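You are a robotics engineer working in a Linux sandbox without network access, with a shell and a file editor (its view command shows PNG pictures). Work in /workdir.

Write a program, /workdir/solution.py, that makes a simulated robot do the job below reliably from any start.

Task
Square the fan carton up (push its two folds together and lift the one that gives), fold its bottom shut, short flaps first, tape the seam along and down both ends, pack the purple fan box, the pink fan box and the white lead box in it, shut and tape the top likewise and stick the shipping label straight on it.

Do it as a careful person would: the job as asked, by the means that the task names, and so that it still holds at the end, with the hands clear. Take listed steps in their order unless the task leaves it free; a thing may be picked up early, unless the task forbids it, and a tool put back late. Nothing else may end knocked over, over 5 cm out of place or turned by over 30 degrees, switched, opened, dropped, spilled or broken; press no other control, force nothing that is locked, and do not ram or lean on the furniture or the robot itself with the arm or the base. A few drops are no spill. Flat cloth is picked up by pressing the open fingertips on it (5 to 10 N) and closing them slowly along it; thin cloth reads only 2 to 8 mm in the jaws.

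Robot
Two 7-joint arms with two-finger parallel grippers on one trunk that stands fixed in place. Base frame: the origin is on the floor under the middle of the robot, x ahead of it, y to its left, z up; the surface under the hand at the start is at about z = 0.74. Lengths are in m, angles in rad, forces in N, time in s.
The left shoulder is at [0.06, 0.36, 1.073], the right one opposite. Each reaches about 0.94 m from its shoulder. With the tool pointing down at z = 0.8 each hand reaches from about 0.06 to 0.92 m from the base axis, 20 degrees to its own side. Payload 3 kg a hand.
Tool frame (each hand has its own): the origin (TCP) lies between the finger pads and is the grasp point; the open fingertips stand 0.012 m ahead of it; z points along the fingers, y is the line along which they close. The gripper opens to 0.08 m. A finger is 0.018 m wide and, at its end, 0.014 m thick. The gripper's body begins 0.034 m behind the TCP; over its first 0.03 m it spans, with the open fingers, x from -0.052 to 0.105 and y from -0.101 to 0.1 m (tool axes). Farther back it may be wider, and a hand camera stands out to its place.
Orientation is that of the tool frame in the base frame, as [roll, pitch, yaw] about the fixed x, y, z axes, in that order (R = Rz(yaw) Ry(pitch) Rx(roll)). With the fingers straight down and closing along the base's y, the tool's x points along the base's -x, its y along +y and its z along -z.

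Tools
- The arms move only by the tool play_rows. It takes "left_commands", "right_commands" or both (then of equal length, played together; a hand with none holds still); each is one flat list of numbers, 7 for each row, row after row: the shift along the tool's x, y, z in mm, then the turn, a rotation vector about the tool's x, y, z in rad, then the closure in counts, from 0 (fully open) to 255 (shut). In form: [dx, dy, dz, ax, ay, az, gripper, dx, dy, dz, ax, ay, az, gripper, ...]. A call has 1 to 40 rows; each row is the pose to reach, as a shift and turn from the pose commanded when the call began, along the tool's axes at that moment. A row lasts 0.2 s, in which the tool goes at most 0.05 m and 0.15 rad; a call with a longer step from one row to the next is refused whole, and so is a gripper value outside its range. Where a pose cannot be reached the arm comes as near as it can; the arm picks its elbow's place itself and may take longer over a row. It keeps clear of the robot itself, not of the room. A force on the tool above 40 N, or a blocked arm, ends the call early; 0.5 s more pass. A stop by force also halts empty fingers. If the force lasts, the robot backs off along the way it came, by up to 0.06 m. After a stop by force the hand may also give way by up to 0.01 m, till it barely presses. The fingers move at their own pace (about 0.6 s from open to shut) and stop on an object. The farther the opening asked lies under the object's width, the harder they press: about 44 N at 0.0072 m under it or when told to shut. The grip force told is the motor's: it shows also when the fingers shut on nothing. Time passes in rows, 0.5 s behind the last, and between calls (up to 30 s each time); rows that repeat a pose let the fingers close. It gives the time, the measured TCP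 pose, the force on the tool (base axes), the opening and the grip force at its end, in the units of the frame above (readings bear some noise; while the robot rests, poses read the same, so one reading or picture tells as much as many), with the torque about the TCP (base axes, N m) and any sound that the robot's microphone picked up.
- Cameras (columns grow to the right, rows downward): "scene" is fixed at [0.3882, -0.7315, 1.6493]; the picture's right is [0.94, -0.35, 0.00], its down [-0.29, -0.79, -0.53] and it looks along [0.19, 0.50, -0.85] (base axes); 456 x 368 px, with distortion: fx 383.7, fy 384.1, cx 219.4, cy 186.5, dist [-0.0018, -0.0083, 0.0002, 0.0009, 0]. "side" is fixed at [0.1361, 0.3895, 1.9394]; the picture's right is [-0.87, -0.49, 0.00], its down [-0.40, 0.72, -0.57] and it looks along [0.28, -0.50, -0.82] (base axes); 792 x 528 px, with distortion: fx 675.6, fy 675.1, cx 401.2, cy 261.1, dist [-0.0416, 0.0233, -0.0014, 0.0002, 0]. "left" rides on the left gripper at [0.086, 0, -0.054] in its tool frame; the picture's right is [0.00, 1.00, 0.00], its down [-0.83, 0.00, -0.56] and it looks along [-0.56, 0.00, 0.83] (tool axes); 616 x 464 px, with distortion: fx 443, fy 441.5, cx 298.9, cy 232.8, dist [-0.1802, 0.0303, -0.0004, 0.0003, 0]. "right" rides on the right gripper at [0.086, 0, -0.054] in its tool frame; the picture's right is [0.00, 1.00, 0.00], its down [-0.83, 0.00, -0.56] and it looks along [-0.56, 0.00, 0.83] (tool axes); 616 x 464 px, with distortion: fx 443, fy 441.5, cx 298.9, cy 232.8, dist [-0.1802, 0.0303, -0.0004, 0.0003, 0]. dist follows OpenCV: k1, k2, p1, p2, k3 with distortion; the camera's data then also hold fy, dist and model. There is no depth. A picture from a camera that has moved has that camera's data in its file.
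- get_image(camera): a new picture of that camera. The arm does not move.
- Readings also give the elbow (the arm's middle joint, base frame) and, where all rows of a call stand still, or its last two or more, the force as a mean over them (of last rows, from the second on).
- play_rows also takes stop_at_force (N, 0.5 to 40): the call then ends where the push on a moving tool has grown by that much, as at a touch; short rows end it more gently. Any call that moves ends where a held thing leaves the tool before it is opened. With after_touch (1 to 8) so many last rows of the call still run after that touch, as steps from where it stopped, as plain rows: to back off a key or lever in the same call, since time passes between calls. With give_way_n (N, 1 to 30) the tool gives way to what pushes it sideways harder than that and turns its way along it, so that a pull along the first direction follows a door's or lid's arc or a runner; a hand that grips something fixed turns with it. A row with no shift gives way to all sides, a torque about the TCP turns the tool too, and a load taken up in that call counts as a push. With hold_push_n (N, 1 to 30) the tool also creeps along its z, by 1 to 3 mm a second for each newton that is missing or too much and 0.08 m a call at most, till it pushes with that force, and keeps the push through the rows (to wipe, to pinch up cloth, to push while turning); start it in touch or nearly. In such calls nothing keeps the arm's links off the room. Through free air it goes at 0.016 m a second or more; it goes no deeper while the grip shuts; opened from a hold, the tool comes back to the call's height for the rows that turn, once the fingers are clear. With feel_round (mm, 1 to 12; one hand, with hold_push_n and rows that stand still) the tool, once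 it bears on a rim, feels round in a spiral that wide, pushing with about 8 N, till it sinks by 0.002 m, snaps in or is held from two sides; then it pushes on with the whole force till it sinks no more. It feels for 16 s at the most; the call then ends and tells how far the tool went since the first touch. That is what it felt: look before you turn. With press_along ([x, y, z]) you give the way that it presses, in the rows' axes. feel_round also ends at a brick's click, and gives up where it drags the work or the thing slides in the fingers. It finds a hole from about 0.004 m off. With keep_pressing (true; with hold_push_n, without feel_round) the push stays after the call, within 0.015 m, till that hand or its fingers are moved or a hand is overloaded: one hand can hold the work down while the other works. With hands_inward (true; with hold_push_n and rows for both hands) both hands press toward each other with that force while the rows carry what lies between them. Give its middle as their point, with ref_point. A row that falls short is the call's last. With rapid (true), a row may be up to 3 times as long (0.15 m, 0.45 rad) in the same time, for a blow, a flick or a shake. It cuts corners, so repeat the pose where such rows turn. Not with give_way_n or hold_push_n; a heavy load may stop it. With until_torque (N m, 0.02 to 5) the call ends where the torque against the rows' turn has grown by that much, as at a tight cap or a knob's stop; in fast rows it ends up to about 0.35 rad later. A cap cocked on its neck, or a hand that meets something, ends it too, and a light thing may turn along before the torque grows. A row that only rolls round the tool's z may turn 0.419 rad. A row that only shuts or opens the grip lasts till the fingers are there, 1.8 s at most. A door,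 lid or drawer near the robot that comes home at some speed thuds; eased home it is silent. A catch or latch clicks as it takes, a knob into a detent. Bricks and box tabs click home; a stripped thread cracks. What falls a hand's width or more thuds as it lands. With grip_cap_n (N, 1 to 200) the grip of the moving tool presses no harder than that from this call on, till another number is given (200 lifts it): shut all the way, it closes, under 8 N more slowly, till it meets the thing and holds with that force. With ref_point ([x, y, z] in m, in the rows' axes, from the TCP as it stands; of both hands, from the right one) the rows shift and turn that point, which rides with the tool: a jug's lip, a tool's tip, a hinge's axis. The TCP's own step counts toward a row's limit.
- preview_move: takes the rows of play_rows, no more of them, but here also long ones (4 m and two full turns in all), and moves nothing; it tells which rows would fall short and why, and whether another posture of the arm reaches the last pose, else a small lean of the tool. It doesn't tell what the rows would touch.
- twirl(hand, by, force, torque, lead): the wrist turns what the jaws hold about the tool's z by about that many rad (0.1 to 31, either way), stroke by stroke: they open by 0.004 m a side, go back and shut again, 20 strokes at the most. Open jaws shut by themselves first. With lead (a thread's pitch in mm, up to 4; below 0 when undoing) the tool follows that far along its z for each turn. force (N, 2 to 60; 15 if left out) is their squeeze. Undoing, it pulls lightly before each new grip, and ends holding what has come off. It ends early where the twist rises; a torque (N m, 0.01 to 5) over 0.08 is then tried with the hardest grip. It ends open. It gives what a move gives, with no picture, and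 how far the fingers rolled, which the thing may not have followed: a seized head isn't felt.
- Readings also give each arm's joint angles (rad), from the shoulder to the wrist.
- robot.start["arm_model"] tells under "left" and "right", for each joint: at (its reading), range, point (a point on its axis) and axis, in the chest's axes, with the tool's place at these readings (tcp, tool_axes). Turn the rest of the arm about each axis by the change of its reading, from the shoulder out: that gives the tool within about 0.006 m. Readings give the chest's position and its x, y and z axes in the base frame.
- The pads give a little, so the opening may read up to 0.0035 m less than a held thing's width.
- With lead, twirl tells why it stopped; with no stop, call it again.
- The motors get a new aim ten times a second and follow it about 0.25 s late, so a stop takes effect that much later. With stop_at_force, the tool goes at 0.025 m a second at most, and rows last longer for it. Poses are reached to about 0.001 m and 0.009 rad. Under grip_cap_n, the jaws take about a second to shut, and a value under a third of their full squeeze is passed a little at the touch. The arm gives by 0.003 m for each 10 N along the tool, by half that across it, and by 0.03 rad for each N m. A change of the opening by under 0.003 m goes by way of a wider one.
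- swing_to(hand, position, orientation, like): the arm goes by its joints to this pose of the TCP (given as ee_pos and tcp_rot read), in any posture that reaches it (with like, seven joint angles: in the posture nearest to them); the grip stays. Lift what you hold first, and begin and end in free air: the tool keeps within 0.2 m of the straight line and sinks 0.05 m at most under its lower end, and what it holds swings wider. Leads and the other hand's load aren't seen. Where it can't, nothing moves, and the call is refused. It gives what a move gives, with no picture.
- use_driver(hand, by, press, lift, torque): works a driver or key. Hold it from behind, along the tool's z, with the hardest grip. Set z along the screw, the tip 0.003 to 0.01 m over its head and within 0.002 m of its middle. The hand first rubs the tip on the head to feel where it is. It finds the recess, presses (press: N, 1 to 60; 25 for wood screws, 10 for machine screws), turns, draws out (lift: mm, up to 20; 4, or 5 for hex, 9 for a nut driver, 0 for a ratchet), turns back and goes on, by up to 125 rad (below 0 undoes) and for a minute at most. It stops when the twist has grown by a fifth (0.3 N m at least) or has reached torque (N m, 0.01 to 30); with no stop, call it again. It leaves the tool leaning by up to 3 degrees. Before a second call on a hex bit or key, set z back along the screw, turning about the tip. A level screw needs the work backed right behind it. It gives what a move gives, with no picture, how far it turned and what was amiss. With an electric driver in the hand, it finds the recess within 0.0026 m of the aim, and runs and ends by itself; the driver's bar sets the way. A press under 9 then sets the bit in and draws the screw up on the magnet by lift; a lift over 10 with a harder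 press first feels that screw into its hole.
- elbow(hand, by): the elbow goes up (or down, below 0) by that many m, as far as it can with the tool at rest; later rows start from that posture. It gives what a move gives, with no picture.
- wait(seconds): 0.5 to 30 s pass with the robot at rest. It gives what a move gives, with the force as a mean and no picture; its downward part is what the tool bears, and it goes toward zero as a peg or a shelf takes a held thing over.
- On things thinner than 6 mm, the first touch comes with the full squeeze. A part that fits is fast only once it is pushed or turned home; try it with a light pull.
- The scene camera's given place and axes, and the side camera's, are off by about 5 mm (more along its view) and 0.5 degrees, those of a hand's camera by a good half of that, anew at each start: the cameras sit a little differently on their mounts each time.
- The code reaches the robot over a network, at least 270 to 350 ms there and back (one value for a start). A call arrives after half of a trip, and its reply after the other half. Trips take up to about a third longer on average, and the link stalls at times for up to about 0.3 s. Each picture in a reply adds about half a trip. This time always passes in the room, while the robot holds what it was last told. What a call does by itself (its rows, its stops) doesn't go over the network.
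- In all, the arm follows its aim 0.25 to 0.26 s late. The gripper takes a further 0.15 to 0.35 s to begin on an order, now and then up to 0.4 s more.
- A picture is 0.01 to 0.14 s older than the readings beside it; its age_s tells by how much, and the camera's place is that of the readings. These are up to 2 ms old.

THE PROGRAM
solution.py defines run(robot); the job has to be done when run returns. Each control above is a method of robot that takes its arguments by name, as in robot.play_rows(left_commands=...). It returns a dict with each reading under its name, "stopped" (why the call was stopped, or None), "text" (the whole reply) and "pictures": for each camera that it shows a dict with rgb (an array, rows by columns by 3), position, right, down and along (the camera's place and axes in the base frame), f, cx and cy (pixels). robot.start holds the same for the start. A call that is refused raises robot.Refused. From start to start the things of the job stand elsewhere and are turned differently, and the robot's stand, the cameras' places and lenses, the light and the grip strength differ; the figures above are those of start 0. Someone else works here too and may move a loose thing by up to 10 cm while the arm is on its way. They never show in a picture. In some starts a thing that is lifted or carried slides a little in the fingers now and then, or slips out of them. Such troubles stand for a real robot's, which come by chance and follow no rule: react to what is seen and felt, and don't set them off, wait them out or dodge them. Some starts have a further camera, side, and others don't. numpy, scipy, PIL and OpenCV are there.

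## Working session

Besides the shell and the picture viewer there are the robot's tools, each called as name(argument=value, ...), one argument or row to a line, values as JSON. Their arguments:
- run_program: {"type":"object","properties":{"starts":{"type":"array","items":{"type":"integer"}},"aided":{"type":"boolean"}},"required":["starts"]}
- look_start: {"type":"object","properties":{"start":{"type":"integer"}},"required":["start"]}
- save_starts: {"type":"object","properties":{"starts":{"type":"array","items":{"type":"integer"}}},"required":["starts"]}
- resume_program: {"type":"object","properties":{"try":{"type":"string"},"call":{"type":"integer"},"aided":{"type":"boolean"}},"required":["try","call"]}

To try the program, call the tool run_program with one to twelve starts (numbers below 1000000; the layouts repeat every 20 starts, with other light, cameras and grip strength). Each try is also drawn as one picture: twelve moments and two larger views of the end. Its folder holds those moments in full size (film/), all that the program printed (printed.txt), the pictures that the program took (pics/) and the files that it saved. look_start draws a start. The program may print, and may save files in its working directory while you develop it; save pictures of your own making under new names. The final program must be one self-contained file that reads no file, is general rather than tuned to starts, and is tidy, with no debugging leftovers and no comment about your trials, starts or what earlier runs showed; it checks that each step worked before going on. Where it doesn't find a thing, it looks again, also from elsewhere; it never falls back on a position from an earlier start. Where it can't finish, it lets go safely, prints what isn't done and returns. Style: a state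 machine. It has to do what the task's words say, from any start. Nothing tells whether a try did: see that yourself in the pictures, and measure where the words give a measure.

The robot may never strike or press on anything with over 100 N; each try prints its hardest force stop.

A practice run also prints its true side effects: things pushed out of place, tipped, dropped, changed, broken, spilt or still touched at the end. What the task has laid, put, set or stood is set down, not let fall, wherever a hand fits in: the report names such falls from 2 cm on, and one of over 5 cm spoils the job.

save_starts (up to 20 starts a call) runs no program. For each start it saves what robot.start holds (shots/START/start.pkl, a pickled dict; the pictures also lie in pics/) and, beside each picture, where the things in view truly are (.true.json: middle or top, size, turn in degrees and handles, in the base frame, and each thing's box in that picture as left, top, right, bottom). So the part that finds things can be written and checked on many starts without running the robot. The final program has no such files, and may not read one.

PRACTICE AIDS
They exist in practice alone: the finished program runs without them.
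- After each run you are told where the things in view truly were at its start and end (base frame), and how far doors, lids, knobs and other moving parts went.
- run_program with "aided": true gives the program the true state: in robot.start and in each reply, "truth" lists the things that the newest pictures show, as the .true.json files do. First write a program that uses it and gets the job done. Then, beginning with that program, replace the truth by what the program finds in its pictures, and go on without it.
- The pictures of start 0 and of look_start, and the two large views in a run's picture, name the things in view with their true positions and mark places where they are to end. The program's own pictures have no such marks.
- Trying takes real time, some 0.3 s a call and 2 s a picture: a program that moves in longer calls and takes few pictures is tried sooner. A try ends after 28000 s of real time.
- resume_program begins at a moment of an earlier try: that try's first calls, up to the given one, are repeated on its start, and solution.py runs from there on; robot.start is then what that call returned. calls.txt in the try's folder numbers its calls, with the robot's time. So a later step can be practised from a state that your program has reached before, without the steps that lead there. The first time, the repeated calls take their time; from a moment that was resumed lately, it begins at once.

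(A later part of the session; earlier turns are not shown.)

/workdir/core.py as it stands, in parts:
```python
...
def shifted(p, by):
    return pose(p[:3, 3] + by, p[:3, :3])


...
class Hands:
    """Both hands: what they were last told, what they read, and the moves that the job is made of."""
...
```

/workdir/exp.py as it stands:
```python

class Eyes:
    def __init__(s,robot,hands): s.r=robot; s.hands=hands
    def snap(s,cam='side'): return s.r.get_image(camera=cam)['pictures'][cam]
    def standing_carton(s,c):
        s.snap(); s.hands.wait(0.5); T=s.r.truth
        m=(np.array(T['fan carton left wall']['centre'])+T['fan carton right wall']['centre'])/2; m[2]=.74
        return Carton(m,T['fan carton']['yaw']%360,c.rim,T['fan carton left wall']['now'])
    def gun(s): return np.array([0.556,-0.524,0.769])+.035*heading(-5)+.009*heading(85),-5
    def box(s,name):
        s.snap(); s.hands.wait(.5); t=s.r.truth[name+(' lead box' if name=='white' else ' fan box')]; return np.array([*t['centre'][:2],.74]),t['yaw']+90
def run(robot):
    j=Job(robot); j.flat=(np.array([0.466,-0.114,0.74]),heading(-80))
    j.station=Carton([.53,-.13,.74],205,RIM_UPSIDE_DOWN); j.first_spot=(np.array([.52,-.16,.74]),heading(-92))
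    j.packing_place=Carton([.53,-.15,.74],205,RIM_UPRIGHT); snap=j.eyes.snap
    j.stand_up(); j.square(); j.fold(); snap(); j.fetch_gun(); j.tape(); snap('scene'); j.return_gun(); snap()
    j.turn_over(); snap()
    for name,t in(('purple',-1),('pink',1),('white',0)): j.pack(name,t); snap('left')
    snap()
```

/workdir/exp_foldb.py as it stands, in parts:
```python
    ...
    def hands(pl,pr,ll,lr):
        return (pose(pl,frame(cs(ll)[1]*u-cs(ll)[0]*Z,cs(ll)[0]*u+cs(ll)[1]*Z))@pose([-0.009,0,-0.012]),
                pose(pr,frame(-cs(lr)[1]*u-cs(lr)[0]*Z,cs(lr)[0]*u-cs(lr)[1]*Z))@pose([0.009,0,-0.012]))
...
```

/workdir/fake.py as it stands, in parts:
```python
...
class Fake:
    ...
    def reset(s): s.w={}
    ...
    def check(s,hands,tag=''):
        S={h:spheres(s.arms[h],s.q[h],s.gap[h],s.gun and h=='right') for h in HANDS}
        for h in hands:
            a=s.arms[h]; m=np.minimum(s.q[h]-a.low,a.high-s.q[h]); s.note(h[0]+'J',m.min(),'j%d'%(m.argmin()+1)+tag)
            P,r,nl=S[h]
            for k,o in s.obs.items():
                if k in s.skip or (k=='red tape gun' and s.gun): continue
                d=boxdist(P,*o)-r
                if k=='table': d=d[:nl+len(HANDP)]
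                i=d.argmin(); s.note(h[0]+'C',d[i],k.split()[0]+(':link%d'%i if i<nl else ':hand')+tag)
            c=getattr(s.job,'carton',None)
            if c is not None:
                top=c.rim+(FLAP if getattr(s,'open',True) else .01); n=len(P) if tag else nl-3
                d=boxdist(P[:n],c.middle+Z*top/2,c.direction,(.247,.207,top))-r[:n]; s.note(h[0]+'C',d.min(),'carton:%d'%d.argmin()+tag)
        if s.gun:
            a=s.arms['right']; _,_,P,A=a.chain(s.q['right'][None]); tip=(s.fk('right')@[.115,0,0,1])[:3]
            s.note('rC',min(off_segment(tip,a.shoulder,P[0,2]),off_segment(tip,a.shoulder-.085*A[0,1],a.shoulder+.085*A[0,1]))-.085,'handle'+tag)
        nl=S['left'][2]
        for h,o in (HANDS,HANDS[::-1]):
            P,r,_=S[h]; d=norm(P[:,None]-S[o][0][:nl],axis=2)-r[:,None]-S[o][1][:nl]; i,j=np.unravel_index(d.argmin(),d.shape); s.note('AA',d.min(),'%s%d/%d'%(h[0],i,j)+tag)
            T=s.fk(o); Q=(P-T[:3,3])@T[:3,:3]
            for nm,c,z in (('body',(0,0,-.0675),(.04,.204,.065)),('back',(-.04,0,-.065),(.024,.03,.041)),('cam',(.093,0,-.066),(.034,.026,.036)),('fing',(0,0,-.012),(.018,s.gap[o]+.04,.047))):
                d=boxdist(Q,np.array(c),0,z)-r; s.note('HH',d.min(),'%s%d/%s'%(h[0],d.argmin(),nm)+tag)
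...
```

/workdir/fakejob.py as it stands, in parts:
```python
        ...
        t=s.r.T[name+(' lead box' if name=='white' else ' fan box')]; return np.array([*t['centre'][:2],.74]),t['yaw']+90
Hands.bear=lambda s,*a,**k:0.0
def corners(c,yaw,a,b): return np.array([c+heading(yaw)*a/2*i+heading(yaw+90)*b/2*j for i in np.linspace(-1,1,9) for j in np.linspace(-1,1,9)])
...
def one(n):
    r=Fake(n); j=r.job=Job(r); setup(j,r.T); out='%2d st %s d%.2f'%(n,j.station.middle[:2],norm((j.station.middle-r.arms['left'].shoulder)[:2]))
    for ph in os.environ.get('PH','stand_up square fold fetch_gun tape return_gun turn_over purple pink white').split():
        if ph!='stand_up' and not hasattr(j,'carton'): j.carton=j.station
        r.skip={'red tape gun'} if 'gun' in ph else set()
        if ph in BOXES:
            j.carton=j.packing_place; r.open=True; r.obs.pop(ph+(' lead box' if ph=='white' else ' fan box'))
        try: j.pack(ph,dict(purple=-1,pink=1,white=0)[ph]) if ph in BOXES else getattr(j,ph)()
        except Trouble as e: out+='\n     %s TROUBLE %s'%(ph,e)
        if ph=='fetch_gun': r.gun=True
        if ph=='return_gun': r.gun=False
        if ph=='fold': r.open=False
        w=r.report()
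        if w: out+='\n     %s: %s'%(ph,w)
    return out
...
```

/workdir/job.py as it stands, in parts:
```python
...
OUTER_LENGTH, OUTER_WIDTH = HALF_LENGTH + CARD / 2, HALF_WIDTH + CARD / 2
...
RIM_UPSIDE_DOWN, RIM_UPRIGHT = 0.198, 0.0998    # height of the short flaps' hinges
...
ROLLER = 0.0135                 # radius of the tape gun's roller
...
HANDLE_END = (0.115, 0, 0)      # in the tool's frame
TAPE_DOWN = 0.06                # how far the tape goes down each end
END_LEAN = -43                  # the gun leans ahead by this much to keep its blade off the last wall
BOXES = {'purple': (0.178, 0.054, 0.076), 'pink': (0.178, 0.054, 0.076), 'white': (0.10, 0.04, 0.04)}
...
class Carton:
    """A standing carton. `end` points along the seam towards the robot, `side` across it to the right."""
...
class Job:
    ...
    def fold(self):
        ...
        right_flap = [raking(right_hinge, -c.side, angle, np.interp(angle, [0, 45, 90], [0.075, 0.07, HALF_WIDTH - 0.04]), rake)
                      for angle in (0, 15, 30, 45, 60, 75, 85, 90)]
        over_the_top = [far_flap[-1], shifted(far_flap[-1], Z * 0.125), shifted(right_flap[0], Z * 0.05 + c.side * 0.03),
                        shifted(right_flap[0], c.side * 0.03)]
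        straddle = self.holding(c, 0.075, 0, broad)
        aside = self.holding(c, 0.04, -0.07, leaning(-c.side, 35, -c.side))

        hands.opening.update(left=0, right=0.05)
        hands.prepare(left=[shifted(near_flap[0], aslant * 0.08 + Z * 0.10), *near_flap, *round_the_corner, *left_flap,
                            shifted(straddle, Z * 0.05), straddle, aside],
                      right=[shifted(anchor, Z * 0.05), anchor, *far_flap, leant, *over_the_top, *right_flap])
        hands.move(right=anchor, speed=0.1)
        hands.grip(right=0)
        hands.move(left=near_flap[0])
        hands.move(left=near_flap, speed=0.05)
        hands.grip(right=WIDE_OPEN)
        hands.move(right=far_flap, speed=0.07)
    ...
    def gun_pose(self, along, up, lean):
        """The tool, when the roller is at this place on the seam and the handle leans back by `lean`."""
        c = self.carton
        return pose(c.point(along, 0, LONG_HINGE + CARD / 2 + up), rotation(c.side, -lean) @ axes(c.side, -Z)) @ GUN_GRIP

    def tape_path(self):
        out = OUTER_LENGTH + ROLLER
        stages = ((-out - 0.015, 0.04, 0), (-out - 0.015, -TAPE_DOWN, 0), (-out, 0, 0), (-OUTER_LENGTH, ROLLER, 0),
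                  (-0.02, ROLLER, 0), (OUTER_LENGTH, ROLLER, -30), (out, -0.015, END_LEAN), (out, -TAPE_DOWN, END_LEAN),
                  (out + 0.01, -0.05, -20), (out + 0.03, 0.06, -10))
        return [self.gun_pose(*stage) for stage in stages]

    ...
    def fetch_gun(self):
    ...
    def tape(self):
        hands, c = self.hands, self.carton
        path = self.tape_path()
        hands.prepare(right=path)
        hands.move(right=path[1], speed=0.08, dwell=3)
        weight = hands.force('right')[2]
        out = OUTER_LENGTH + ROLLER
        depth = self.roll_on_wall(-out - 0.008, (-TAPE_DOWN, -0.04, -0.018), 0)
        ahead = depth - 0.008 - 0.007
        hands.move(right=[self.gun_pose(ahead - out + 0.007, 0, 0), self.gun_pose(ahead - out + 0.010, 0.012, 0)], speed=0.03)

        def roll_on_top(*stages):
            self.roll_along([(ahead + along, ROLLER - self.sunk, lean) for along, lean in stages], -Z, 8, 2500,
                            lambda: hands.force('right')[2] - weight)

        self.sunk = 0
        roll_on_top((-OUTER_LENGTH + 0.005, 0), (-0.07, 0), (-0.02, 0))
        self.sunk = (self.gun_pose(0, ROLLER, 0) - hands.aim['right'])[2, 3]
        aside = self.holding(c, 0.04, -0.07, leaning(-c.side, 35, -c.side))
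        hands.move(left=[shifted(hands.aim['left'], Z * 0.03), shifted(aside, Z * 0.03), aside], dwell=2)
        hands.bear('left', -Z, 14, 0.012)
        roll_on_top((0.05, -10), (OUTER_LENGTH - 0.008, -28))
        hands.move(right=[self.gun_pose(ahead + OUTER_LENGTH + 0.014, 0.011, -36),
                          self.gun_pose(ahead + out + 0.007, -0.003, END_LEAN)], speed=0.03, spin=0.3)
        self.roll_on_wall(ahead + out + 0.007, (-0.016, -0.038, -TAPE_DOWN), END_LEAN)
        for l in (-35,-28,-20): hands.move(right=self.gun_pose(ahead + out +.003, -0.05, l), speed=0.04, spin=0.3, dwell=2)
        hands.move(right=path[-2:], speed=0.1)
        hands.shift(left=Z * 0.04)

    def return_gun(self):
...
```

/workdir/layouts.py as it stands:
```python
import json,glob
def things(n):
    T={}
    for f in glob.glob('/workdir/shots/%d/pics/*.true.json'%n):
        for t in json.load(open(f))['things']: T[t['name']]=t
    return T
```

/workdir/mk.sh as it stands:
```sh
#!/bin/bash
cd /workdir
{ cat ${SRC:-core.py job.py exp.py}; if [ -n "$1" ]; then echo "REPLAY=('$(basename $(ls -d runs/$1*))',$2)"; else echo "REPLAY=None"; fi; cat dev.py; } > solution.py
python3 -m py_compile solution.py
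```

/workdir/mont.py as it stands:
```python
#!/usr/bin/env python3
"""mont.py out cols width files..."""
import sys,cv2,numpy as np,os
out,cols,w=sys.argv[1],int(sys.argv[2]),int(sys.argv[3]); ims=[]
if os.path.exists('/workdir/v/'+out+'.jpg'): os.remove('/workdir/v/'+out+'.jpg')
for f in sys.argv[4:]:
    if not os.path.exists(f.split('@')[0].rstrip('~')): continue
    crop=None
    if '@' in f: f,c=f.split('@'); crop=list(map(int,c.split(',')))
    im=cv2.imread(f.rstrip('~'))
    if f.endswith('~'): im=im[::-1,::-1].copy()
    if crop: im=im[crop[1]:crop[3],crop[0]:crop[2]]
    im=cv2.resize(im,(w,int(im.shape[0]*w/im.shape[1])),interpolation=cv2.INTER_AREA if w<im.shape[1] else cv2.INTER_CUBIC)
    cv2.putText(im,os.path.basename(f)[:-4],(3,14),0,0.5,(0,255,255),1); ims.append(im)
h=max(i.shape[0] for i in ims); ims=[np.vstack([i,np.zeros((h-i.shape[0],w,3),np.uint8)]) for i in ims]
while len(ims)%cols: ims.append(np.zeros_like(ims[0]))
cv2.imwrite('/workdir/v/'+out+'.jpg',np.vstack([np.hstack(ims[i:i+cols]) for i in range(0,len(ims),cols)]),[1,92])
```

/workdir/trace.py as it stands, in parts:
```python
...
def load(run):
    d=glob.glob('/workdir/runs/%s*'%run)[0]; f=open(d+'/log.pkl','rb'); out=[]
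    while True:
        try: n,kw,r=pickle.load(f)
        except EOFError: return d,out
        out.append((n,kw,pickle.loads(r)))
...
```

```bash
cd /workdir && sed -n 95,121p lib0.py; ./mont.py a 3 520 shots/6/pics/000_left.png shots/6/pics/000_side.png@300,280,560,500 shots/4/pics/000_left.png; ./mk.sh
```

```text
def project(pic,P):
    P=np.atleast_2d(P)-pic['position']; x,y,z=P@pic['right'],P@pic['down'],P@pic['along']
    x,y=x/z,y/z; k1,k2,p1,p2,k3=pic['dist']; r2=x*x+y*y; k=1+r2*(k1+r2*(k2+r2*k3))
    return np.column_stack([(x*k+2*p1*x*y+p2*(r2+2*x*x))*pic['f']+pic['cx'],(y*k+p1*(r2+2*y*y)+2*p2*x*y)*pic['fy']+pic['cy']])
def rays(pic,uv):
    K=np.array([[pic['f'],0,pic['cx']],[0,pic['fy'],pic['cy']],[0,0,1]])
    xy=cv2.undistortPointsIter(np.asarray(uv,float).reshape(-1,1,2),K,np.asarray(pic['dist'],float),None,None,(3,30,1e-6)).reshape(-1,2)
    return xy[:,:1]*pic['right']+xy[:,1:]*pic['down']+pic['along']
def on_plane(pic,uv,z):
    d=rays(pic,uv); return pic['position']+d*((z-pic['position'][2])/d[:,2])[:,None]
def ortho(pic,o,a,b,wa,wb,res,grid=0.02):
    "picture rectified on the plane o + s a + t b"
    s=np.arange(wa[0],wa[1],res); t=np.arange(wb[0],wb[1],res); S,T=np.meshgrid(s,t)
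    uv=project(pic,o+S.reshape(-1,1)*a+T.reshape(-1,1)*b).astype(np.float32).reshape(*S.shape,2)
    im=cv2.remap(np.ascontiguousarray(pic['rgb'][...,::-1]),uv[...,0],uv[...,1],cv2.INTER_CUBIC)
    if grid:
        ov=im.copy()
        for v in np.arange(np.ceil(wa[0]/grid),wa[1]/grid)*grid:
            i=int((v-wa[0])/res); cv2.line(ov,(i,0),(i,9999),(0,255,255) if abs(v)>1e-6 else (0,0,255),1); cv2.putText(im,'%d'%round(v*1000),(i+2,12),0,0.35,(255,0,0),1)
        for v in np.arange(np.ceil(wb[0]/grid),wb[1]/grid)*grid:
            i=int((v-wb[0])/res); cv2.line(ov,(0,i),(9999,i),(0,255,255) if abs(v)>1e-6 else (0,0,255),1); cv2.putText(im,'%d'%round(v*1000),(2,i-2),0,0.35,(255,0,0),1)
        im=cv2.addWeighted(im,0.75,ov,0.25,0)
    return im
def loadpic(f):
    import json
    p={k:(np.array(v) if isinstance(v,list) else v) for k,v in json.load(open(f[:-4]+'.json')).items()}; p['rgb']=cv2.imread(f)[...,::-1].copy(); return p
def tip(p,R): return pose(np.array(p)-R[:,2]*0.012,R)
```

View /workdir/v/a.jpg

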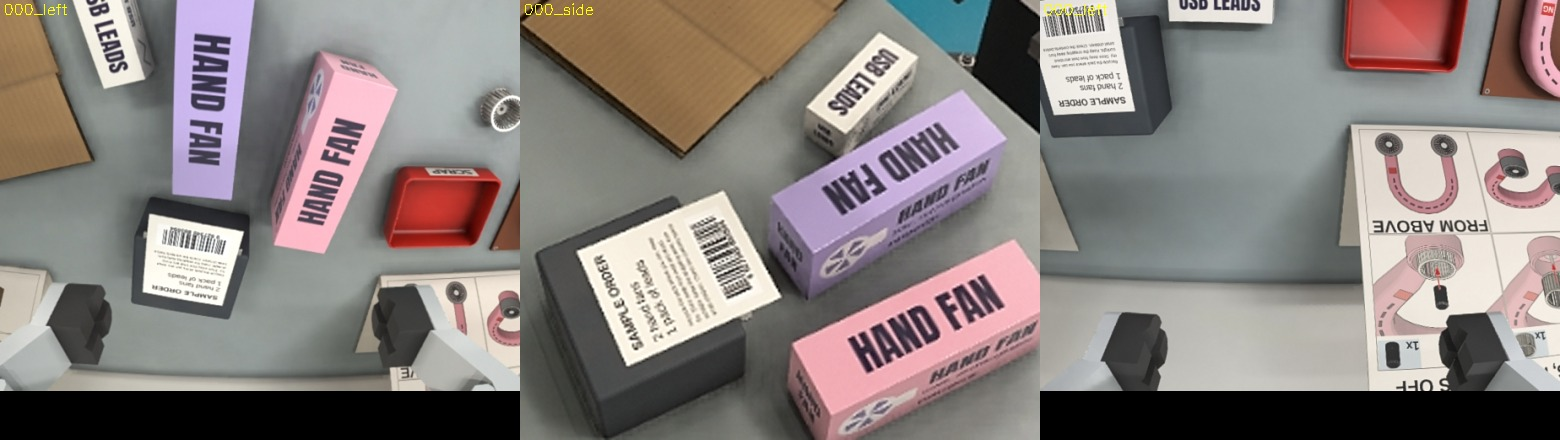

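```bash
cd /workdir && sed -i "s/turn_over purple pink white')/turn_over purple pink white fold fetch_gun tape return_gun')/" fakejob.py && OMP_NUM_THREADS=1 python3 -W ignore fake.py 6 4 && python3 - <<'E'
s=open('/workdir/exp.py').read()
s=s.replace("""    snap()
""","""    snap()
""")
s=s.rstrip('\n')+"\n    j.fold(); snap(); j.fetch_gun(); j.tape(); snap('scene'); j.return_gun(); snap()\n"
open('/workdir/exp.py','w').write(s)
E
tail -8 exp.py; ./mk.sh
```

```text
 6 st [ 0.52 -0.1 ] d0.65
     stand_up: rC -0.000 red:hand
     turn_over: lC 0.009 purple:hand~
     white: lC 0.004 carton:9
     fold: lE -0.004 [ 0.27 -0.13  1.  ]; lJ 0.000 j2
     tape: rC -0.008 leaflet2:link12
 4 st [ 0.48 -0.14] d0.65
     return_gun: rC -0.015 leaflet0:hand
     turn_over: lE -0.011 [ 0.42 -0.06  0.96]; lJ 0.000 j5
     pink: lJ 0.130 j4
     white: lC 0.004 carton:9
     fold: lJ 0.047 j2
     tape: rC -0.046 leaflet2:link12
     return_gun: rC -0.015 leaflet0:hand
    j=Job(robot); j.flat=(np.array([0.466,-0.114,0.74]),heading(-80))
    j.station=Carton([.53,-.13,.74],205,RIM_UPSIDE_DOWN); j.first_spot=(np.array([.52,-.16,.74]),heading(-92))
    j.packing_place=Carton([.53,-.15,.74],205,RIM_UPRIGHT); snap=j.eyes.snap
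    j.stand_up(); j.square(); j.fold(); snap(); j.fetch_gun(); j.tape(); snap('scene'); j.return_gun(); snap()
    j.turn_over(); snap()
    for name,t in(('purple',-1),('pink',1),('white',0)): j.pack(name,t); snap('left')
    snap()
    j.fold(); snap(); j.fetch_gun(); j.tape(); snap('scene'); j.return_gun(); snap()
```

```bash
cd /workdir && python3 - <<'E'
s=open('fake.py').read()
s=s.replace("n=len(P) if tag else nl-3","n=len(P) if tag or getattr(s,'transit',0) else nl-3")
open('fake.py','w').write(s)
s=open('fakejob.py').read()
s=s.replace("Hands.bear=lambda","""_prep=Hands.prepare
def prep(s,**k):
    s.robot.transit=1
    try: _prep(s,**k)
    finally: s.robot.transit=0
Hands.prepare=prep
Hands.bear=lambda""")
open('fakejob.py','w').write(s)
s=open('job.py').read()
s=s.replace("shifted(near_flap[0], aslant * 0.08 + Z * 0.10)","shifted(near_flap[0], -c.side * 0.06 + Z * 0.08)")
s=s.replace("END_LEAN = -43 ","FIRST_LEAN = -15                # the gun leans ahead by this much from the start\nEND_LEAN = -43 ")
s=s.replace("""((-out - 0.015, 0.04, 0), (-out - 0.015, -TAPE_DOWN, 0), (-out, 0, 0), (-OUTER_LENGTH, ROLLER, 0),
                  (-0.02, ROLLER, 0), (OUTER""","""((-out - 0.015, 0.04, FIRST_LEAN), (-out - 0.015, -TAPE_DOWN, FIRST_LEAN), (-out, 0, FIRST_LEAN),
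                  (-0.02, ROLLER, FIRST_LEAN), (OUTER""")
s=s.replace("(-TAPE_DOWN, -0.04, -0.018), 0)","(-TAPE_DOWN, -0.04, -0.018), FIRST_LEAN)")
s=s.replace("[self.gun_pose(ahead - out + 0.007, 0, 0), self.gun_pose(ahead - out + 0.010, 0.012, 0)]","[self.gun_pose(ahead - out + 0.007, 0, FIRST_LEAN), self.gun_pose(ahead - out + 0.010, 0.012, FIRST_LEAN)]")
s=s.replace("roll_on_top((-OUTER_LENGTH + 0.005, 0), (-0.07, 0), (-0.02, 0))","roll_on_top((-OUTER_LENGTH + 0.005, FIRST_LEAN), (-0.07, FIRST_LEAN), (-0.02, FIRST_LEAN))")
s=s.replace("(self.gun_pose(0, ROLLER, 0) - hands.aim['right'])","(self.gun_pose(0, ROLLER, FIRST_LEAN) - hands.aim['right'])")
s=s.replace("roll_on_top((0.05, -10),","roll_on_top((0.05, -18),")
open('job.py','w').write(s)
E
OMP_NUM_THREADS=1 python3 -W ignore fake.py 6 4
```

```text
 6 st [ 0.52 -0.1 ] d0.65
     stand_up: rC -0.000 red:hand
     white: lC 0.004 carton:9
     fold: lE -0.003 [ 0.35 -0.16  0.9 ]; lJ 0.000 j2
 4 st [ 0.48 -0.14] d0.65
     square: rC -0.005 carton:40
     fold: lJ 0.120 j7
     return_gun: rC -0.015 leaflet0:hand
     turn_over: lE -0.011 [ 0.42 -0.06  0.96]; lJ 0.000 j5
     pink: lJ 0.130 j4
     white: lC 0.004 carton:9
     fold: lJ 0.033 j2
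     tape: rC -0.005 leaflet2:link12
     return_gun: rC -0.015 leaflet0:hand
```

```bash
cd /workdir && cat > scan.py <<'E'
import sys; A=sys.argv[1:]; sys.argv=sys.argv[:1]; __name__='x'
exec(open('fake.py').read())
from multiprocessing import Pool
import itertools
def cell(a):
    rim,x,y,d=a; r=Fake(6); r.obs={'table':r.obs['table']}; r.obs['table']=(np.array([x-.15+.4,0,.715]),0,(.8,2,.05)); j=r.job=Job(r); j.carton=Carton([x,y,.74],d,rim); out=''
    for ph in('fold','tape'):
        try: getattr(j,ph)()
        except Trouble as e: out+='T'; continue
        r.open=False; r.gun=True; j.hands.arms['right'].overhang=HANDLE_END
        w=r.w; r.reset(); g=lambda k:w.get(k,(9,))[0]
        bad=[c for c,v in(('l',g('lE')<-.002 or g('lJ')<.04),('r',g('rE')<-.002 or g('rJ')<.04),('a',min(g('AA')-.015,g('HH')-.005)<0),('c',min(g('lC'),g('rC'))<.003)) if v]
        out+=(''.join(bad) or ('.' if min(g('lJ'),g('rJ'))>.15 else ','))+'|'
    return out[:-1]
import __main__; __main__.cell=cell; cell.__module__='__main__'
xs=(.42,.47,.52,.58,.65); ys=(-.03,-.12,-.2,-.28); ds=(165,180,195,210,225)
with Pool(2) as p:
    for rim in (RIM_UPSIDE_DOWN,RIM_UPRIGHT):
        print('rim',rim,'dirs',ds)
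        for x in xs:
            res=p.map(cell,[(rim,x,y,d) for y in ys for d in ds])
            print(x,'   '.join('y%.2f '%y+' '.join('%-5s'%s for s in res[i*5:i*5+5]) for i,y in enumerate(ys)),flush=True)
E
(OMP_NUM_THREADS=1 python3 -W ignore scan.py > scan.txt 2>&1 &); sed -i 's/j.packing_place=Carton(\[.53,-.15,.74\],205/j.packing_place=Carton([.54,-.14,.74],195/' exp.py; ./mk.sh
```

```text
(no output)
```

run_program(
  starts=[6],
  aided=true,
)

```text
start 6: the program ran to its end; ended at 379 s after 165 calls; force stops 0; side effects: none; picture: runs/034_start6/film.png
truly, at the start (base frame, m): fan carton middle [0.466, -0.114, 0.742], turned -80.0 degrees; purple fan box middle [0.504, 0.168, 0.778], turned -97.0 degrees; fan carton inside top [0.422, -0.122, 0.843], turned -80.0 degrees; pink fan box middle [0.569, 0.271, 0.778], turned 77.0 degrees; white lead box middle [0.448, 0.082, 0.76], turned -79.0 degrees; shipping label middle [0.679, 0.138, 0.815], turned -103.0 degrees; fan carton back top flap middle [0.601, -0.292, 0.753], turned to 0.0 degrees (shut 90.0, open 0.0); label feeder middle [0.704, 0.132, 0.777], turned -103.0 degrees; leaflet middle [0.853, -0.303, 0.873], turned -93.0 degrees; fan carton back wall middle [0.502, -0.31, 0.753], turned to 178.0 degrees (shut 90.0, open 0.0); fan carton front top flap middle [0.566, -0.096, 0.742], turned to 0.0 degrees (shut 90.0, open 0.0); fan carton left top flap middle [0.558, -0.077, 0.749], turned to 0.0 degrees (shut 90.0, open 0.0); new impeller middle [0.523, 0.465, 0.752], turned -90.0 degrees; fan carton left wall middle [0.462, -0.094, 0.749], turned to 2.0 degrees (shut 90.0, open 0.0); red scrap tray middle [0.648, 0.425, 0.755], turned -90.0 degrees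; fan carton back bottom flap middle [0.402, -0.328, 0.753], turned to 0.0 degrees (shut 90.0, open 0.0)
truly, at the end (base frame, m): fan carton middle [0.51, -0.044, 0.792], turned 15.0 degrees; purple fan box middle [0.463, -0.169, 0.785], turned 25.0 degrees; fan carton inside top [0.536, -0.142, 0.748], turned 15.0 degrees; pink fan box middle [0.546, -0.139, 0.785], turned -167.0 degrees; white lead box middle [0.448, 0.082, 0.76], turned -79.0 degrees; shipping label middle [0.679, 0.138, 0.815], turned -103.0 degrees; fan carton front top flap middle [0.51, -0.045, 0.894], turned to 1.1 degrees (shut 90.0, open 0.0); fan carton front bottom flap middle [0.523, -0.093, 0.742], turned to 90.0 degrees (shut 90.0, open 0.0); fan carton back top flap middle [0.568, -0.238, 0.894], turned to 1.4 degrees (shut 90.0, open 0.0); fan carton left bottom flap middle [0.47, -0.158, 0.745], turned to 89.8 degrees (shut 90.0, open 0.0); fan carton right bottom flap middle [0.608, -0.125, 0.745], turned to 89.8 degrees (shut 90.0, open 0.0); fan carton back bottom flap middle [0.555, -0.19, 0.742], turned to 90.0 degrees (shut 90.0, open 0.0); fan carton left top flap middle [0.421, -0.173, 0.89], turned to -0.0 degrees (shut 90.0, open 0.0); fan carton right top flap middle [0.657, -0.111, 0.89], turned to -0.0 degrees (shut 90.0, open 0.0); fan carton back wall middle [0.568, -0.239, 0.792], turned to 91.9 degrees (shut 90.0, open 0.0); fan carton left wall middle [0.421, -0.173, 0.792], turned to 88.1 degrees (shut 90.0, open 0.0)
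truly, parts that move: fan carton back top flap turns from 90 (shut) to 0 (open) degrees: 0 at the start, -0.1 to 3.2 on the way, 1.4 at the end; fan carton back wall turns from 90 (shut) to 0 (open) degrees: 178 at the start, 45 to 178 on the way, 91.9 at the end; fan carton front top flap turns from 90 (shut) to 0 (open) degrees: 0 at the start, -0.9 to 3.2 on the way, 1.1 at the end; fan carton left top flap turns from 90 (shut) to 0 (open) degrees: 0 at the start, 0 to 0 on the way, -0 at the end; fan carton left wall turns from 90 (shut) to 0 (open) degrees: 2 at the start, 2 to 135 on the way, 88.1 at the end; fan carton back bottom flap turns from 90 (shut) to 0 (open) degrees: 0 at the start, -2.5 to 90.2 on the way, 90 at the end; fan carton left bottom flap turns from 90 (shut) to 0 (open) degrees: 0 at the start, 0 to 95 on the way, 89.8 at the end; fan carton front bottom flap turns from 90 (shut) to 0 (open) degrees: 0 at the start, 0 to 90.2 on the way, 90 at the end
#164 ABORT a move was cut short: out of reach
```

```bash
cd /workdir; python3 trace.py 034 36 100 | sed 's/^\([0-9]*\) \(.\{0,18\}\)[^|]*|/\1 \2|/' | grep -v "bear\|depth" | cut -c1-170;  python3 trace.py 034 50 100 | grep heard | sed 's/^\([0-9]*\).*heard/\1/' | tr '\n' ' '; ls runs/034_start6/pics | grep png | tr '\n' ' '; cat scan.txt
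```

```text
36 move(left=near_fla| L F-0,0,0 g0 | lw=88 c491,-38,892/-155/90 
37 move(left=near_fla| L F3,1,10 g0 R F1,2,2 g3 | lw=88 c493,-36,892/-155/90 
38 grip(right=WIDE_OP| L F1,2,8 g0 R F-1,-0,-1 g80 | lw=88 c492,-37,893/-155/90 
39 move(right=far_fla| R F2,1,7 g80 | lbf=95 lw=89 c493,-37,891/-156/90 
40 move(left=round_th| L F-1,0,-0 g0 R F-1,0,12 g80 | lbf=92 lw=88 c493,-36,891/-156/90 
41 move(left=left_fla| L F1,4,4 g0 R F2,-2,7 g80 | btf=3 fbf=89 lbf=94 lw=88 c494,-46,891/-154/90 
42 move(right=over_th| L F-0,0,4 g0 R F0,-1,0 g80 | btf=3 fbf=89 lbf=90 lw=88 c494,-46,891/-154/90 
43 move(right=right_f| L F1,-1,4 g0 R F-2,1,5 g80 | bbf=85 fbf=89 ftf=3 lbf=90 lw=88 c485,-40,891/-151/90 
44 shift(right=-Z * 0| L F0,-2,3 g0 R F0,1,5 g80 | bbf=87 fbf=89 ftf=3 lbf=90 lw=88 c485,-40,891/-151/90 
45 shift(left=Z * 0.0| L F1,1,-0 g0 R F0,-1,7 g80 | bbf=86 fbf=87 ftf=3 lbf=90 lw=88 c486,-40,891/-151/90 
46 grip(left=WIDE_OPE| L F-0,-0,-2 g80 R F0,0,7 g80 
47 move(left=shifted(| L F-0,-1,-1 g80 R F0,0,8 g80 | bbf=87 fbf=87 ftf=3 lbf=90 lw=88 c486,-40,891/-151/90 
48 move(left=shifted(| L F0,0,4 g79 R F1,2,2 g80 | bbf=90 fbf=90 lbf=90 lw=88 c486,-41,891/-151/90 
49 shift(right=Z * 0.| L F-0,-0,5 g79 R F-0,-1,0 g80 | bbf=90 fbf=89 lbf=90 lw=88 c486,-41,891/-151/90 
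52 wait s.snap(); s.w| L F1,-0,12 g79 
54 prepare(right=[shi| L F-0,-0,11 g79 R F-0,0,1 g52 | bbf=90 fbf=90 lbf=90 lw=88 c486,-42,891/-151/90 
55 swing prepare(righ| L F0,0,11 g79 R F-1,-1,1 g52 | bbf=90 fbf=90 lbf=90 lw=88 c486,-41,891/-151/90 
56 prepare(right=[shi| L F0,0,12 g79 R F-1,0,0 g52 
57 move(right=grip, s| L F-0,0,12 g79 R F-0,0,0 g52 
58 grip(right=0)| L F1,1,12 g79 R F-0,-1,1 g22 
59 shift(right=Z * 0.| L F0,0,12 g79 R F1,0,-4 g22 | bbf=90 fbf=90 lbf=90 lw=88 c486,-42,891/-151/90 
60 prepare(right=path| L F1,-0,11 g79 R F-1,1,-4 g22 | bbf=90 fbf=90 lbf=90 lw=88 c486,-41,891/-151/90 
61 swing prepare(righ| L F0,-0,12 g79 R F-0,-0,-3 g22 
62 prepare(right=path| L F0,-1,10 g80 R F0,-1,-4 g22 
63 move(right=path[1]| L F-1,-0,11 g80 R F-1,0,-4 g22 | bbf=90 fbf=90 lbf=90 lw=88 c486,-42,891/-151/90 
64 move(right=gun_pos| L F0,-1,11 g80 R F1,-1,-4 g22 
65 move(right=shifted| L F1,0,11 g80 R F1,-0,-3 g22 
70 move(right=shifted| L F-0,0,12 g80 R F4,1,-4 g22 !!heard: rip
73 move(right=shifted| L F-1,-1,11 g80 R F4,2,-5 g22 | bbf=90 fbf=90 lbf=90 lw=88 c486,-42,892/-151/90 !!heard: rip
74 move(right=[gun_po| L F0,1,11 g80 R F0,0,-4 g22 | bbf=90 fbf=90 lbf=90 lw=88 c486,-42,891/-151/90 
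75 move(right=shifted| L F-1,-1,10 g80 R F-0,0,-4 g22 
79 move(right=shifted| L F-0,0,10 g80 R F1,1,6 g22 | bbf=90 fbf=90 lbf=90 lw=88 c486,-42,891/-151/90 !!heard: rip
80 move(right=shifted| L F0,-0,11 g80 R F0,0,4 g22 | bbf=90 fbf=90 lbf=90 lw=88 c486,-41,891/-151/90 !!heard: rip, rip
81 move(left=[shifted| L F1,-1,3 g79 R F-0,1,6 g22 
83 move(right=shifted| L F-0,-1,13 g79 R F1,0,7 g22 !!heard: rip, rip
84 move(right=shifted| L F-1,0,13 g79 R F1,-1,4 g22 !!heard: rip, rip
85 move(right=[gun_po| L F-0,0,14 g79 R F0,0,-4 g22 
86 move(right=gun_pos| L F-0,0,14 g79 R F0,-0,-3 g22 
87 move(right=shifted| L F-0,-1,12 g79 R F-0,-0,-4 g22 
92 move(right=shifted| L F-0,1,12 g79 R F-4,-2,-4 g22 !!heard: rip
94 move(right=shifted| L F2,1,12 g79 R F-4,-2,-4 g22 !!heard: rip
96 for l in (-35,-28,| L F0,-0,13 g79 R F-0,-0,-4 g22 
97 for l in (-35,-28,| L F-0,0,13 g79 R F0,0,-4 g22 
98 for l in (-35,-28,| L F2,-0,13 g79 R F-8,-5,6 g22 
99 move(right=path[-2| L F0,-1,13 g79 R F0,0,-4 g22 
100 shift(left=Z * 0.0| L F-0,0,0 g80 R F-0,-0,-4 g22 | bbf=90 fbf=90 lbf=90 lw=88 c486,-41,891/-151/90 
70: rip 73: rip 77: rip 79: rip 80: rip, rip 83: rip, rip 84: rip, rip 90: rip 92: rip 94: rip 95: snap 000_left.png 000_right.png 000_scene.png 000_side.png 022_side.png 038_side.png 069_side.png 072_side.png 129_scene.png 138_side.png 152_side.png 153_side.png 155_side.png 180_left.png 181_side.png 183_side.png 201_side.png rim 0.198 dirs (165, 180, 195, 210, 225)
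0.42 y-0.03 la|r  la|r  l|r   l|,   .|.     y-0.12 a|r   ,|r   .|r   ,|,   .|.     y-0.20 l|lra l|lr  .|rac ,|.   a|.     y-0.28 l|lrac l|rc  .|c   .|.   a|.  
0.47 y-0.03 l|,   a|lr  ,|lr  ,|.   .|.     y-0.12 la|r  ,|r   l|r   ,|.   .|.     y-0.20 l|r   l|lr  .|r   .|.   a|.     y-0.28 l|r   .|rc  .|.   a|.   a|.  
0.52 y-0.03 ,|,   l|,   ,|,   .|.   .|.     y-0.12 l|r   l|r   .|,   .|.   .|.     y-0.20 .|r   l|lr  .|.   .|.   a|a     y-0.28 .|r   ,|r   .|.   .|.   a|a  
0.58 y-0.03 l|.   a|.   l|l   l|.   .|ra    y-0.12 ,|,   l|l   .|.   .|.   .|a     y-0.20 lr|lr l|l   .|ac  .|a   a|a     y-0.28 ,|r   l|.   .|.   .|ac  a|a  
0.65 y-0.03 l|l   l|l   lrc|l rac|rac rac|rac   y-0.12 l|.   ,|.   .|.   .|rac a|rac   y-0.20 .|c   l|.   .|.   .|rac a|rac   y-0.28 .|.   ,|.   .|a   .|ra  a|rac
rim 0.0998 dirs (165, 180, 195, 210, 225)
0.42 y-0.03 l|r   la|r  l|lr  l|,   ,|.     y-0.12 l|ra  la|r  l|ra  l|,   ,|,     y-0.20 l|lr  l|lra l|lrac l|,   .|.     y-0.28 l|ra  l|rc  l|c   ,|.   .|.  
0.47 y-0.03 l|l   la|r  l|r   l|.   .|,     y-0.12 l|lr  lr|lr l|a   l|.   ,|.     y-0.20 l|lrc l|lr  l|,   l|.   l|,     y-0.28 l|rac l|r   l|.   ,|.   .|,  
0.52 y-0.03 l|l   l|,   l|l   l|.   ,|.     y-0.12 l|lr  l|lr  l|l   l|.   ,|.     y-0.20 l|lr  l|lr  l|.   l|.   l|a     y-0.28 l|ra  l|,   ,|.   .|.   l|,  
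0.58 y-0.03 l|l   l|,   l|l   l|.   .|ra    y-0.12 l|,   l|l   l|l   l|.   ,|r     y-0.20 l|l   l|l   l|.   l|a   ,|a     y-0.28 l|r   l|.   .|.   .|a   .|a  
0.65 y-0.03 l|l   l|l   l|l   lr|rac ra|rac   y-0.12 l|l   l|l   l|l   ,|rac ,|rac   y-0.20 l|.   l|l   ,|.   .|rac .|rac   y-0.28 l|.   l|.   .|a   .|rac l|lrac
```

```bash
cd /workdir && python3 trace.py 034 108 165 x | sed 's/^\([0-9]*\) \(.\{0,24\}\)[^|]*|/\1 \2|/' | cut -c1-190
```

```text
108 shift(right=Z * 0.08)| R| bbf=90 fbf=90 lbf=90 lw=88 rbf=90 c486,-41,891/-151/90 
110 prepare(**both(approach,| L F0,0,-0 g80 513,195,1160 R F0,-0,0 g80 482,-458,1142 
111 swing prepare(**both(app| L F1,0,-0 g80 532,159,1197 
112 swing prepare(**both(app| R F-0,-0,-0 g80 408,-319,1217 
113 prepare(**both(approach,| L F-0,-0,-0 g80 470,-10,1001 R F0,-0,-0 g80 595,-255,1000 
114 move(**both(approach), s| L F-0,0,0 g80 468,-9,873 R F-0,1,1 g80 596,-255,874 
115 move(**both(clamped), sp| L F-0,6,-0 g80 479,-26,873 R F1,-5,-0 g80 587,-238,873 | bbf=90 fbf=90 lbf=90 lw=88 rbf=90 c488,-40,891/-152/90 
116 move(**both(lifted), spe| L F-1,6,-1 g80 481,-27,966 R F1,-6,0 g80 585,-235,966 | bbf=90 fbf=90 lbf=90 lw=88 rbf=90 c489,-39,994/-152/90 
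117 move(**both(rolled), spe| L F-4,7,-1 g80 510,-28,965 R F3,-7,-1 g80 571,-251,966 | bbf=90 fbf=90 lbf=90 lw=88 rbf=90 c510,-42,937/15/90 
118 move(**both(lowered), sp| L F-2,6,-1 g80 509,-26,837 R F1,-7,-0 g80 570,-255,839 | bbf=90 fbf=90 lbf=90 lw=88 rbf=90 c510,-44,801/15/90 
119 touch(3, left=-Z * 0.016| L F-1,4,2 g80 509,-27,830 R F-0,-2,0 g80 571,-256,832 | bbf=90 fbf=90 lbf=90 lw=88 rbf=90 c510,-44,792/15/90 TOUCH
120 move(**both(released), s| L F0,0,-0 g80 495,23,989 R F-0,-1,0 g80 585,-307,990 
123 wait s.snap(); s.wait(0.| 
125 wait s.snap(); s.wait(.5| 
126 prepare(left=[lifted, pi| L F0,-0,-0 g66 506,130,1221 
127 swing prepare(left=[lift| L F0,1,0 g66 460,300,1123 
128 prepare(left=[lifted, pi| L F0,1,1 g66 522,164,1034 
129 move(left=shifted(pick, | L F0,-1,-0 g66 525,167,834 
130 move(left=pick, speed=0.| L F0,0,-0 g66 526,166,802 
131 grip(left=0)| L F0,-1,-1 g53 526,166,802 
132 move(left=[lifted, over]| L F1,0,-2 g53 536,-122,1030 
133 move(left=shifted(put, Z| L F0,-0,-1 g53 536,-121,824 
134 move(left=shifted(put, Z| L F-1,-0,-1 g53 527,-124,819 
135 touch(3, left=-Z * (0.01| L F-1,0,-1 g53 527,-125,810 TOUCH
136 grip(left=width + 0.012)| L F0,0,-0 g66 527,-124,810 
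137 move(left=shifted(put, Z| L F-1,-0,-0 g66 536,-122,844 
138 grip(left=0)| L F-0,0,-0 g0 536,-122,844 
139 move(left=push[:-3], spe| L F0,0,-0 g0 577,-132,819 
140 move(left=push[-3], spee| L F0,0,0 g0 531,-144,819 
141 move(left=push[-2], spee| L F1,0,0 g0 531,-126,820 
142 move(left=push[-2], dwel| L F0,0,0 g40 531,-126,820 
143 grip(left=0.074)| L F-0,-0,1 g74 531,-126,820 
144 move(left=push[-1], spee| L F-0,0,0 g30 537,-124,820 
145 move(left=over, speed=0.| L F1,-0,-1 g30 535,-121,1030 
148 wait s.snap(); s.wait(0.| 
150 wait s.snap(); s.wait(.5| 
151 prepare(left=[lifted, pi| L F-1,-1,0 g66 462,303,1120 
152 swing prepare(left=[lift| L F-1,1,-1 g66 460,300,1123 
153 prepare(left=[lifted, pi| L F0,-0,0 g66 588,266,1031 
154 move(left=shifted(pick, | L F-0,-1,0 g66 589,268,833 
155 move(left=pick, speed=0.| L F-1,0,-1 g66 589,268,805 
156 grip(left=0)| L F-0,-1,2 g53 589,268,805 
157 move(left=[lifted, over]| L F1,2,-2 g53 533,-121,1030 
158 move(left=shifted(put, Z| L F-1,-1,-2 g53 534,-122,825 
159 move(left=shifted(put, Z| L F1,-1,-2 g53 542,-119,820 
160 touch(3, left=-Z * (0.01| L F0,-0,-1 g53 541,-119,813 TOUCH
161 grip(left=width + 0.012)| L F0,0,-0 g66 541,-119,813 
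162 move(left=shifted(put, Z| L F-1,0,-0 g66 532,-121,844 
163 grip(left=0)| L F0,-0,0 g0 533,-121,843 
164 move(left=push[:-3], spe| L F-0,-0,0 g0 534,-123,844 !!left hand out of reach, approached as far as the arm can: row 2 (row 2: joint 7 at its end (1 is at the shoulder); short by 0.001 m
```

```bash
cd /workdir && R=runs/034_start6; ./mont.py a 3 520 $R/pics/129_scene.png@150,100,350,260 $R/pics/138_side.png@200,150,500,390 $R/pics/152_side.png@200,150,500,390 $R/pics/180_left.png $R/pics/181_side.png@200,150,500,390 $R/pics/201_side.png@200,150,500,390
```

```text
(no output)
```

View /workdir/v/a.jpg

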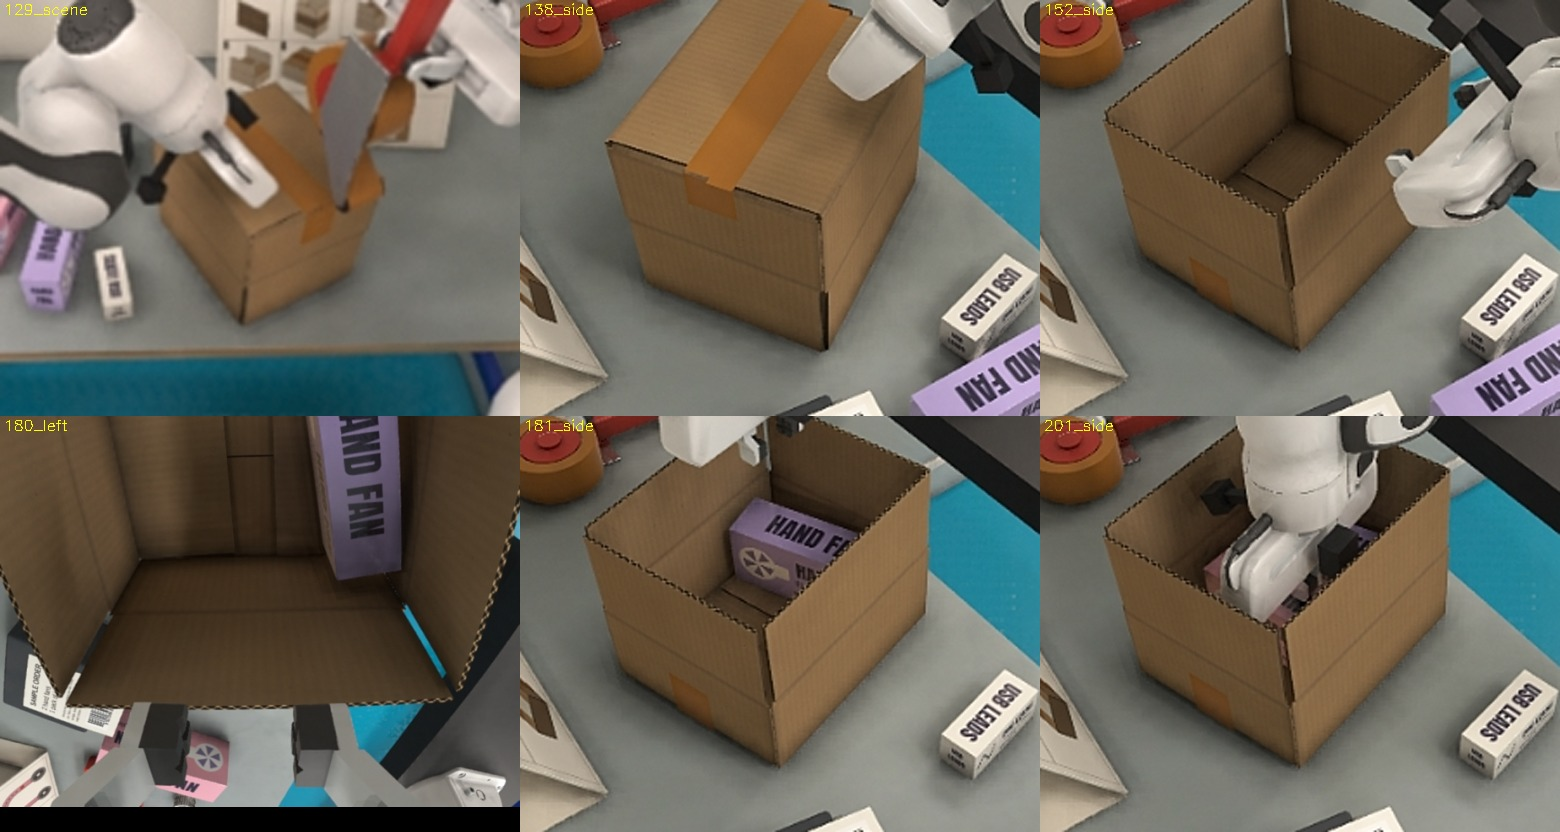

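```bash
cd /workdir; python3 - <<'E'
import json,glob
best=[]
for f in glob.glob('/workdir/shots/*/pics/*.true.json'):
    for t in json.load(open(f))['things']:
        if t['name']=='leaflet':
            b=t['box']; best.append(((b[2]-b[0])*(b[3]-b[1]),f,b))
for b in sorted(best)[::-1][:8]: print(b)
E
ls v | head -50 | tr '\n' ' '; grep -n "TAPE_DOWN =" runs/03[0-2]*/solution.py; ls runs/032*/pics | grep png | tail -4
```

```text
a.jpg b.jpg c.jpg g.jpg g.png lay.png out.jpg scene0.jpg scene1.jpg side0.jpg side1.jpg 140_scene.png
142_scene.png
143_side.png
146_scene.pngTraceback (most recent call last):
  File "<stdin>", line 6, in <module>
KeyError: 'box'
```

```bash
cd /workdir && python3 - <<'E'
import json,glob
best=[]
for f in glob.glob('/workdir/shots/*/pics/*.true.json'):
    for t in json.load(open(f))['things']:
        if t['name']=='leaflet' and 'box' in t:
            b=t['box']; best.append(((b[2]-b[0])*(b[3]-b[1]),f[15:],b))
for b in sorted(best)[::-1][:8]: print(b)
E
grep -n "0.075\|0.06\b" runs/032*/solution.py | grep -i "gun\|roll" | head
```

```text
(204612, '19/pics/000_right.true.json', [-36, 131, 542, 485])
(199962, '1/pics/000_right.true.json', [-35, 112, 494, 490])
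(169724, '14/pics/000_right.true.json', [14, 93, 576, 395])
(161304, '8/pics/000_right.true.json', [-7, 170, 510, 482])
(157800, '5/pics/000_right.true.json', [30, 184, 556, 484])
(151200, '6/pics/000_right.true.json', [-28, 192, 476, 492])
(148960, '4/pics/000_right.true.json', [33, 168, 523, 472])
(140149, '15/pics/000_right.true.json', [2, 219, 523, 488])
519:        return [self.gun_pose(*stage) for stage in ((-out - 0.02, 0.05, 0), (-out - 0.02, -0.06, 0), (-out, -0.06, 0), (-out, 0, 0),
520:                (-HALF_LENGTH, ROLLER, 0), (-0.02, ROLLER, 0), (HALF_LENGTH, ROLLER, -20), (out, 0, -45), (out, -0.06, -48), (out, -0.06, -15), (out + 0.03, 0.05, -15))]
```

```bash
cd /workdir && python3 - <<'E'
import cv2,numpy as np
a=cv2.imread('shots/14/pics/000_right.png')[::-1,::-1]; b=cv2.imread('shots/1/pics/000_right.png')[::-1,::-1]
cv2.imwrite('v/a.jpg',cv2.resize(a[60:380,30:616],None,fx=2.4,fy=2.4,interpolation=cv2.INTER_CUBIC))
E
```

```text
(no output)
```

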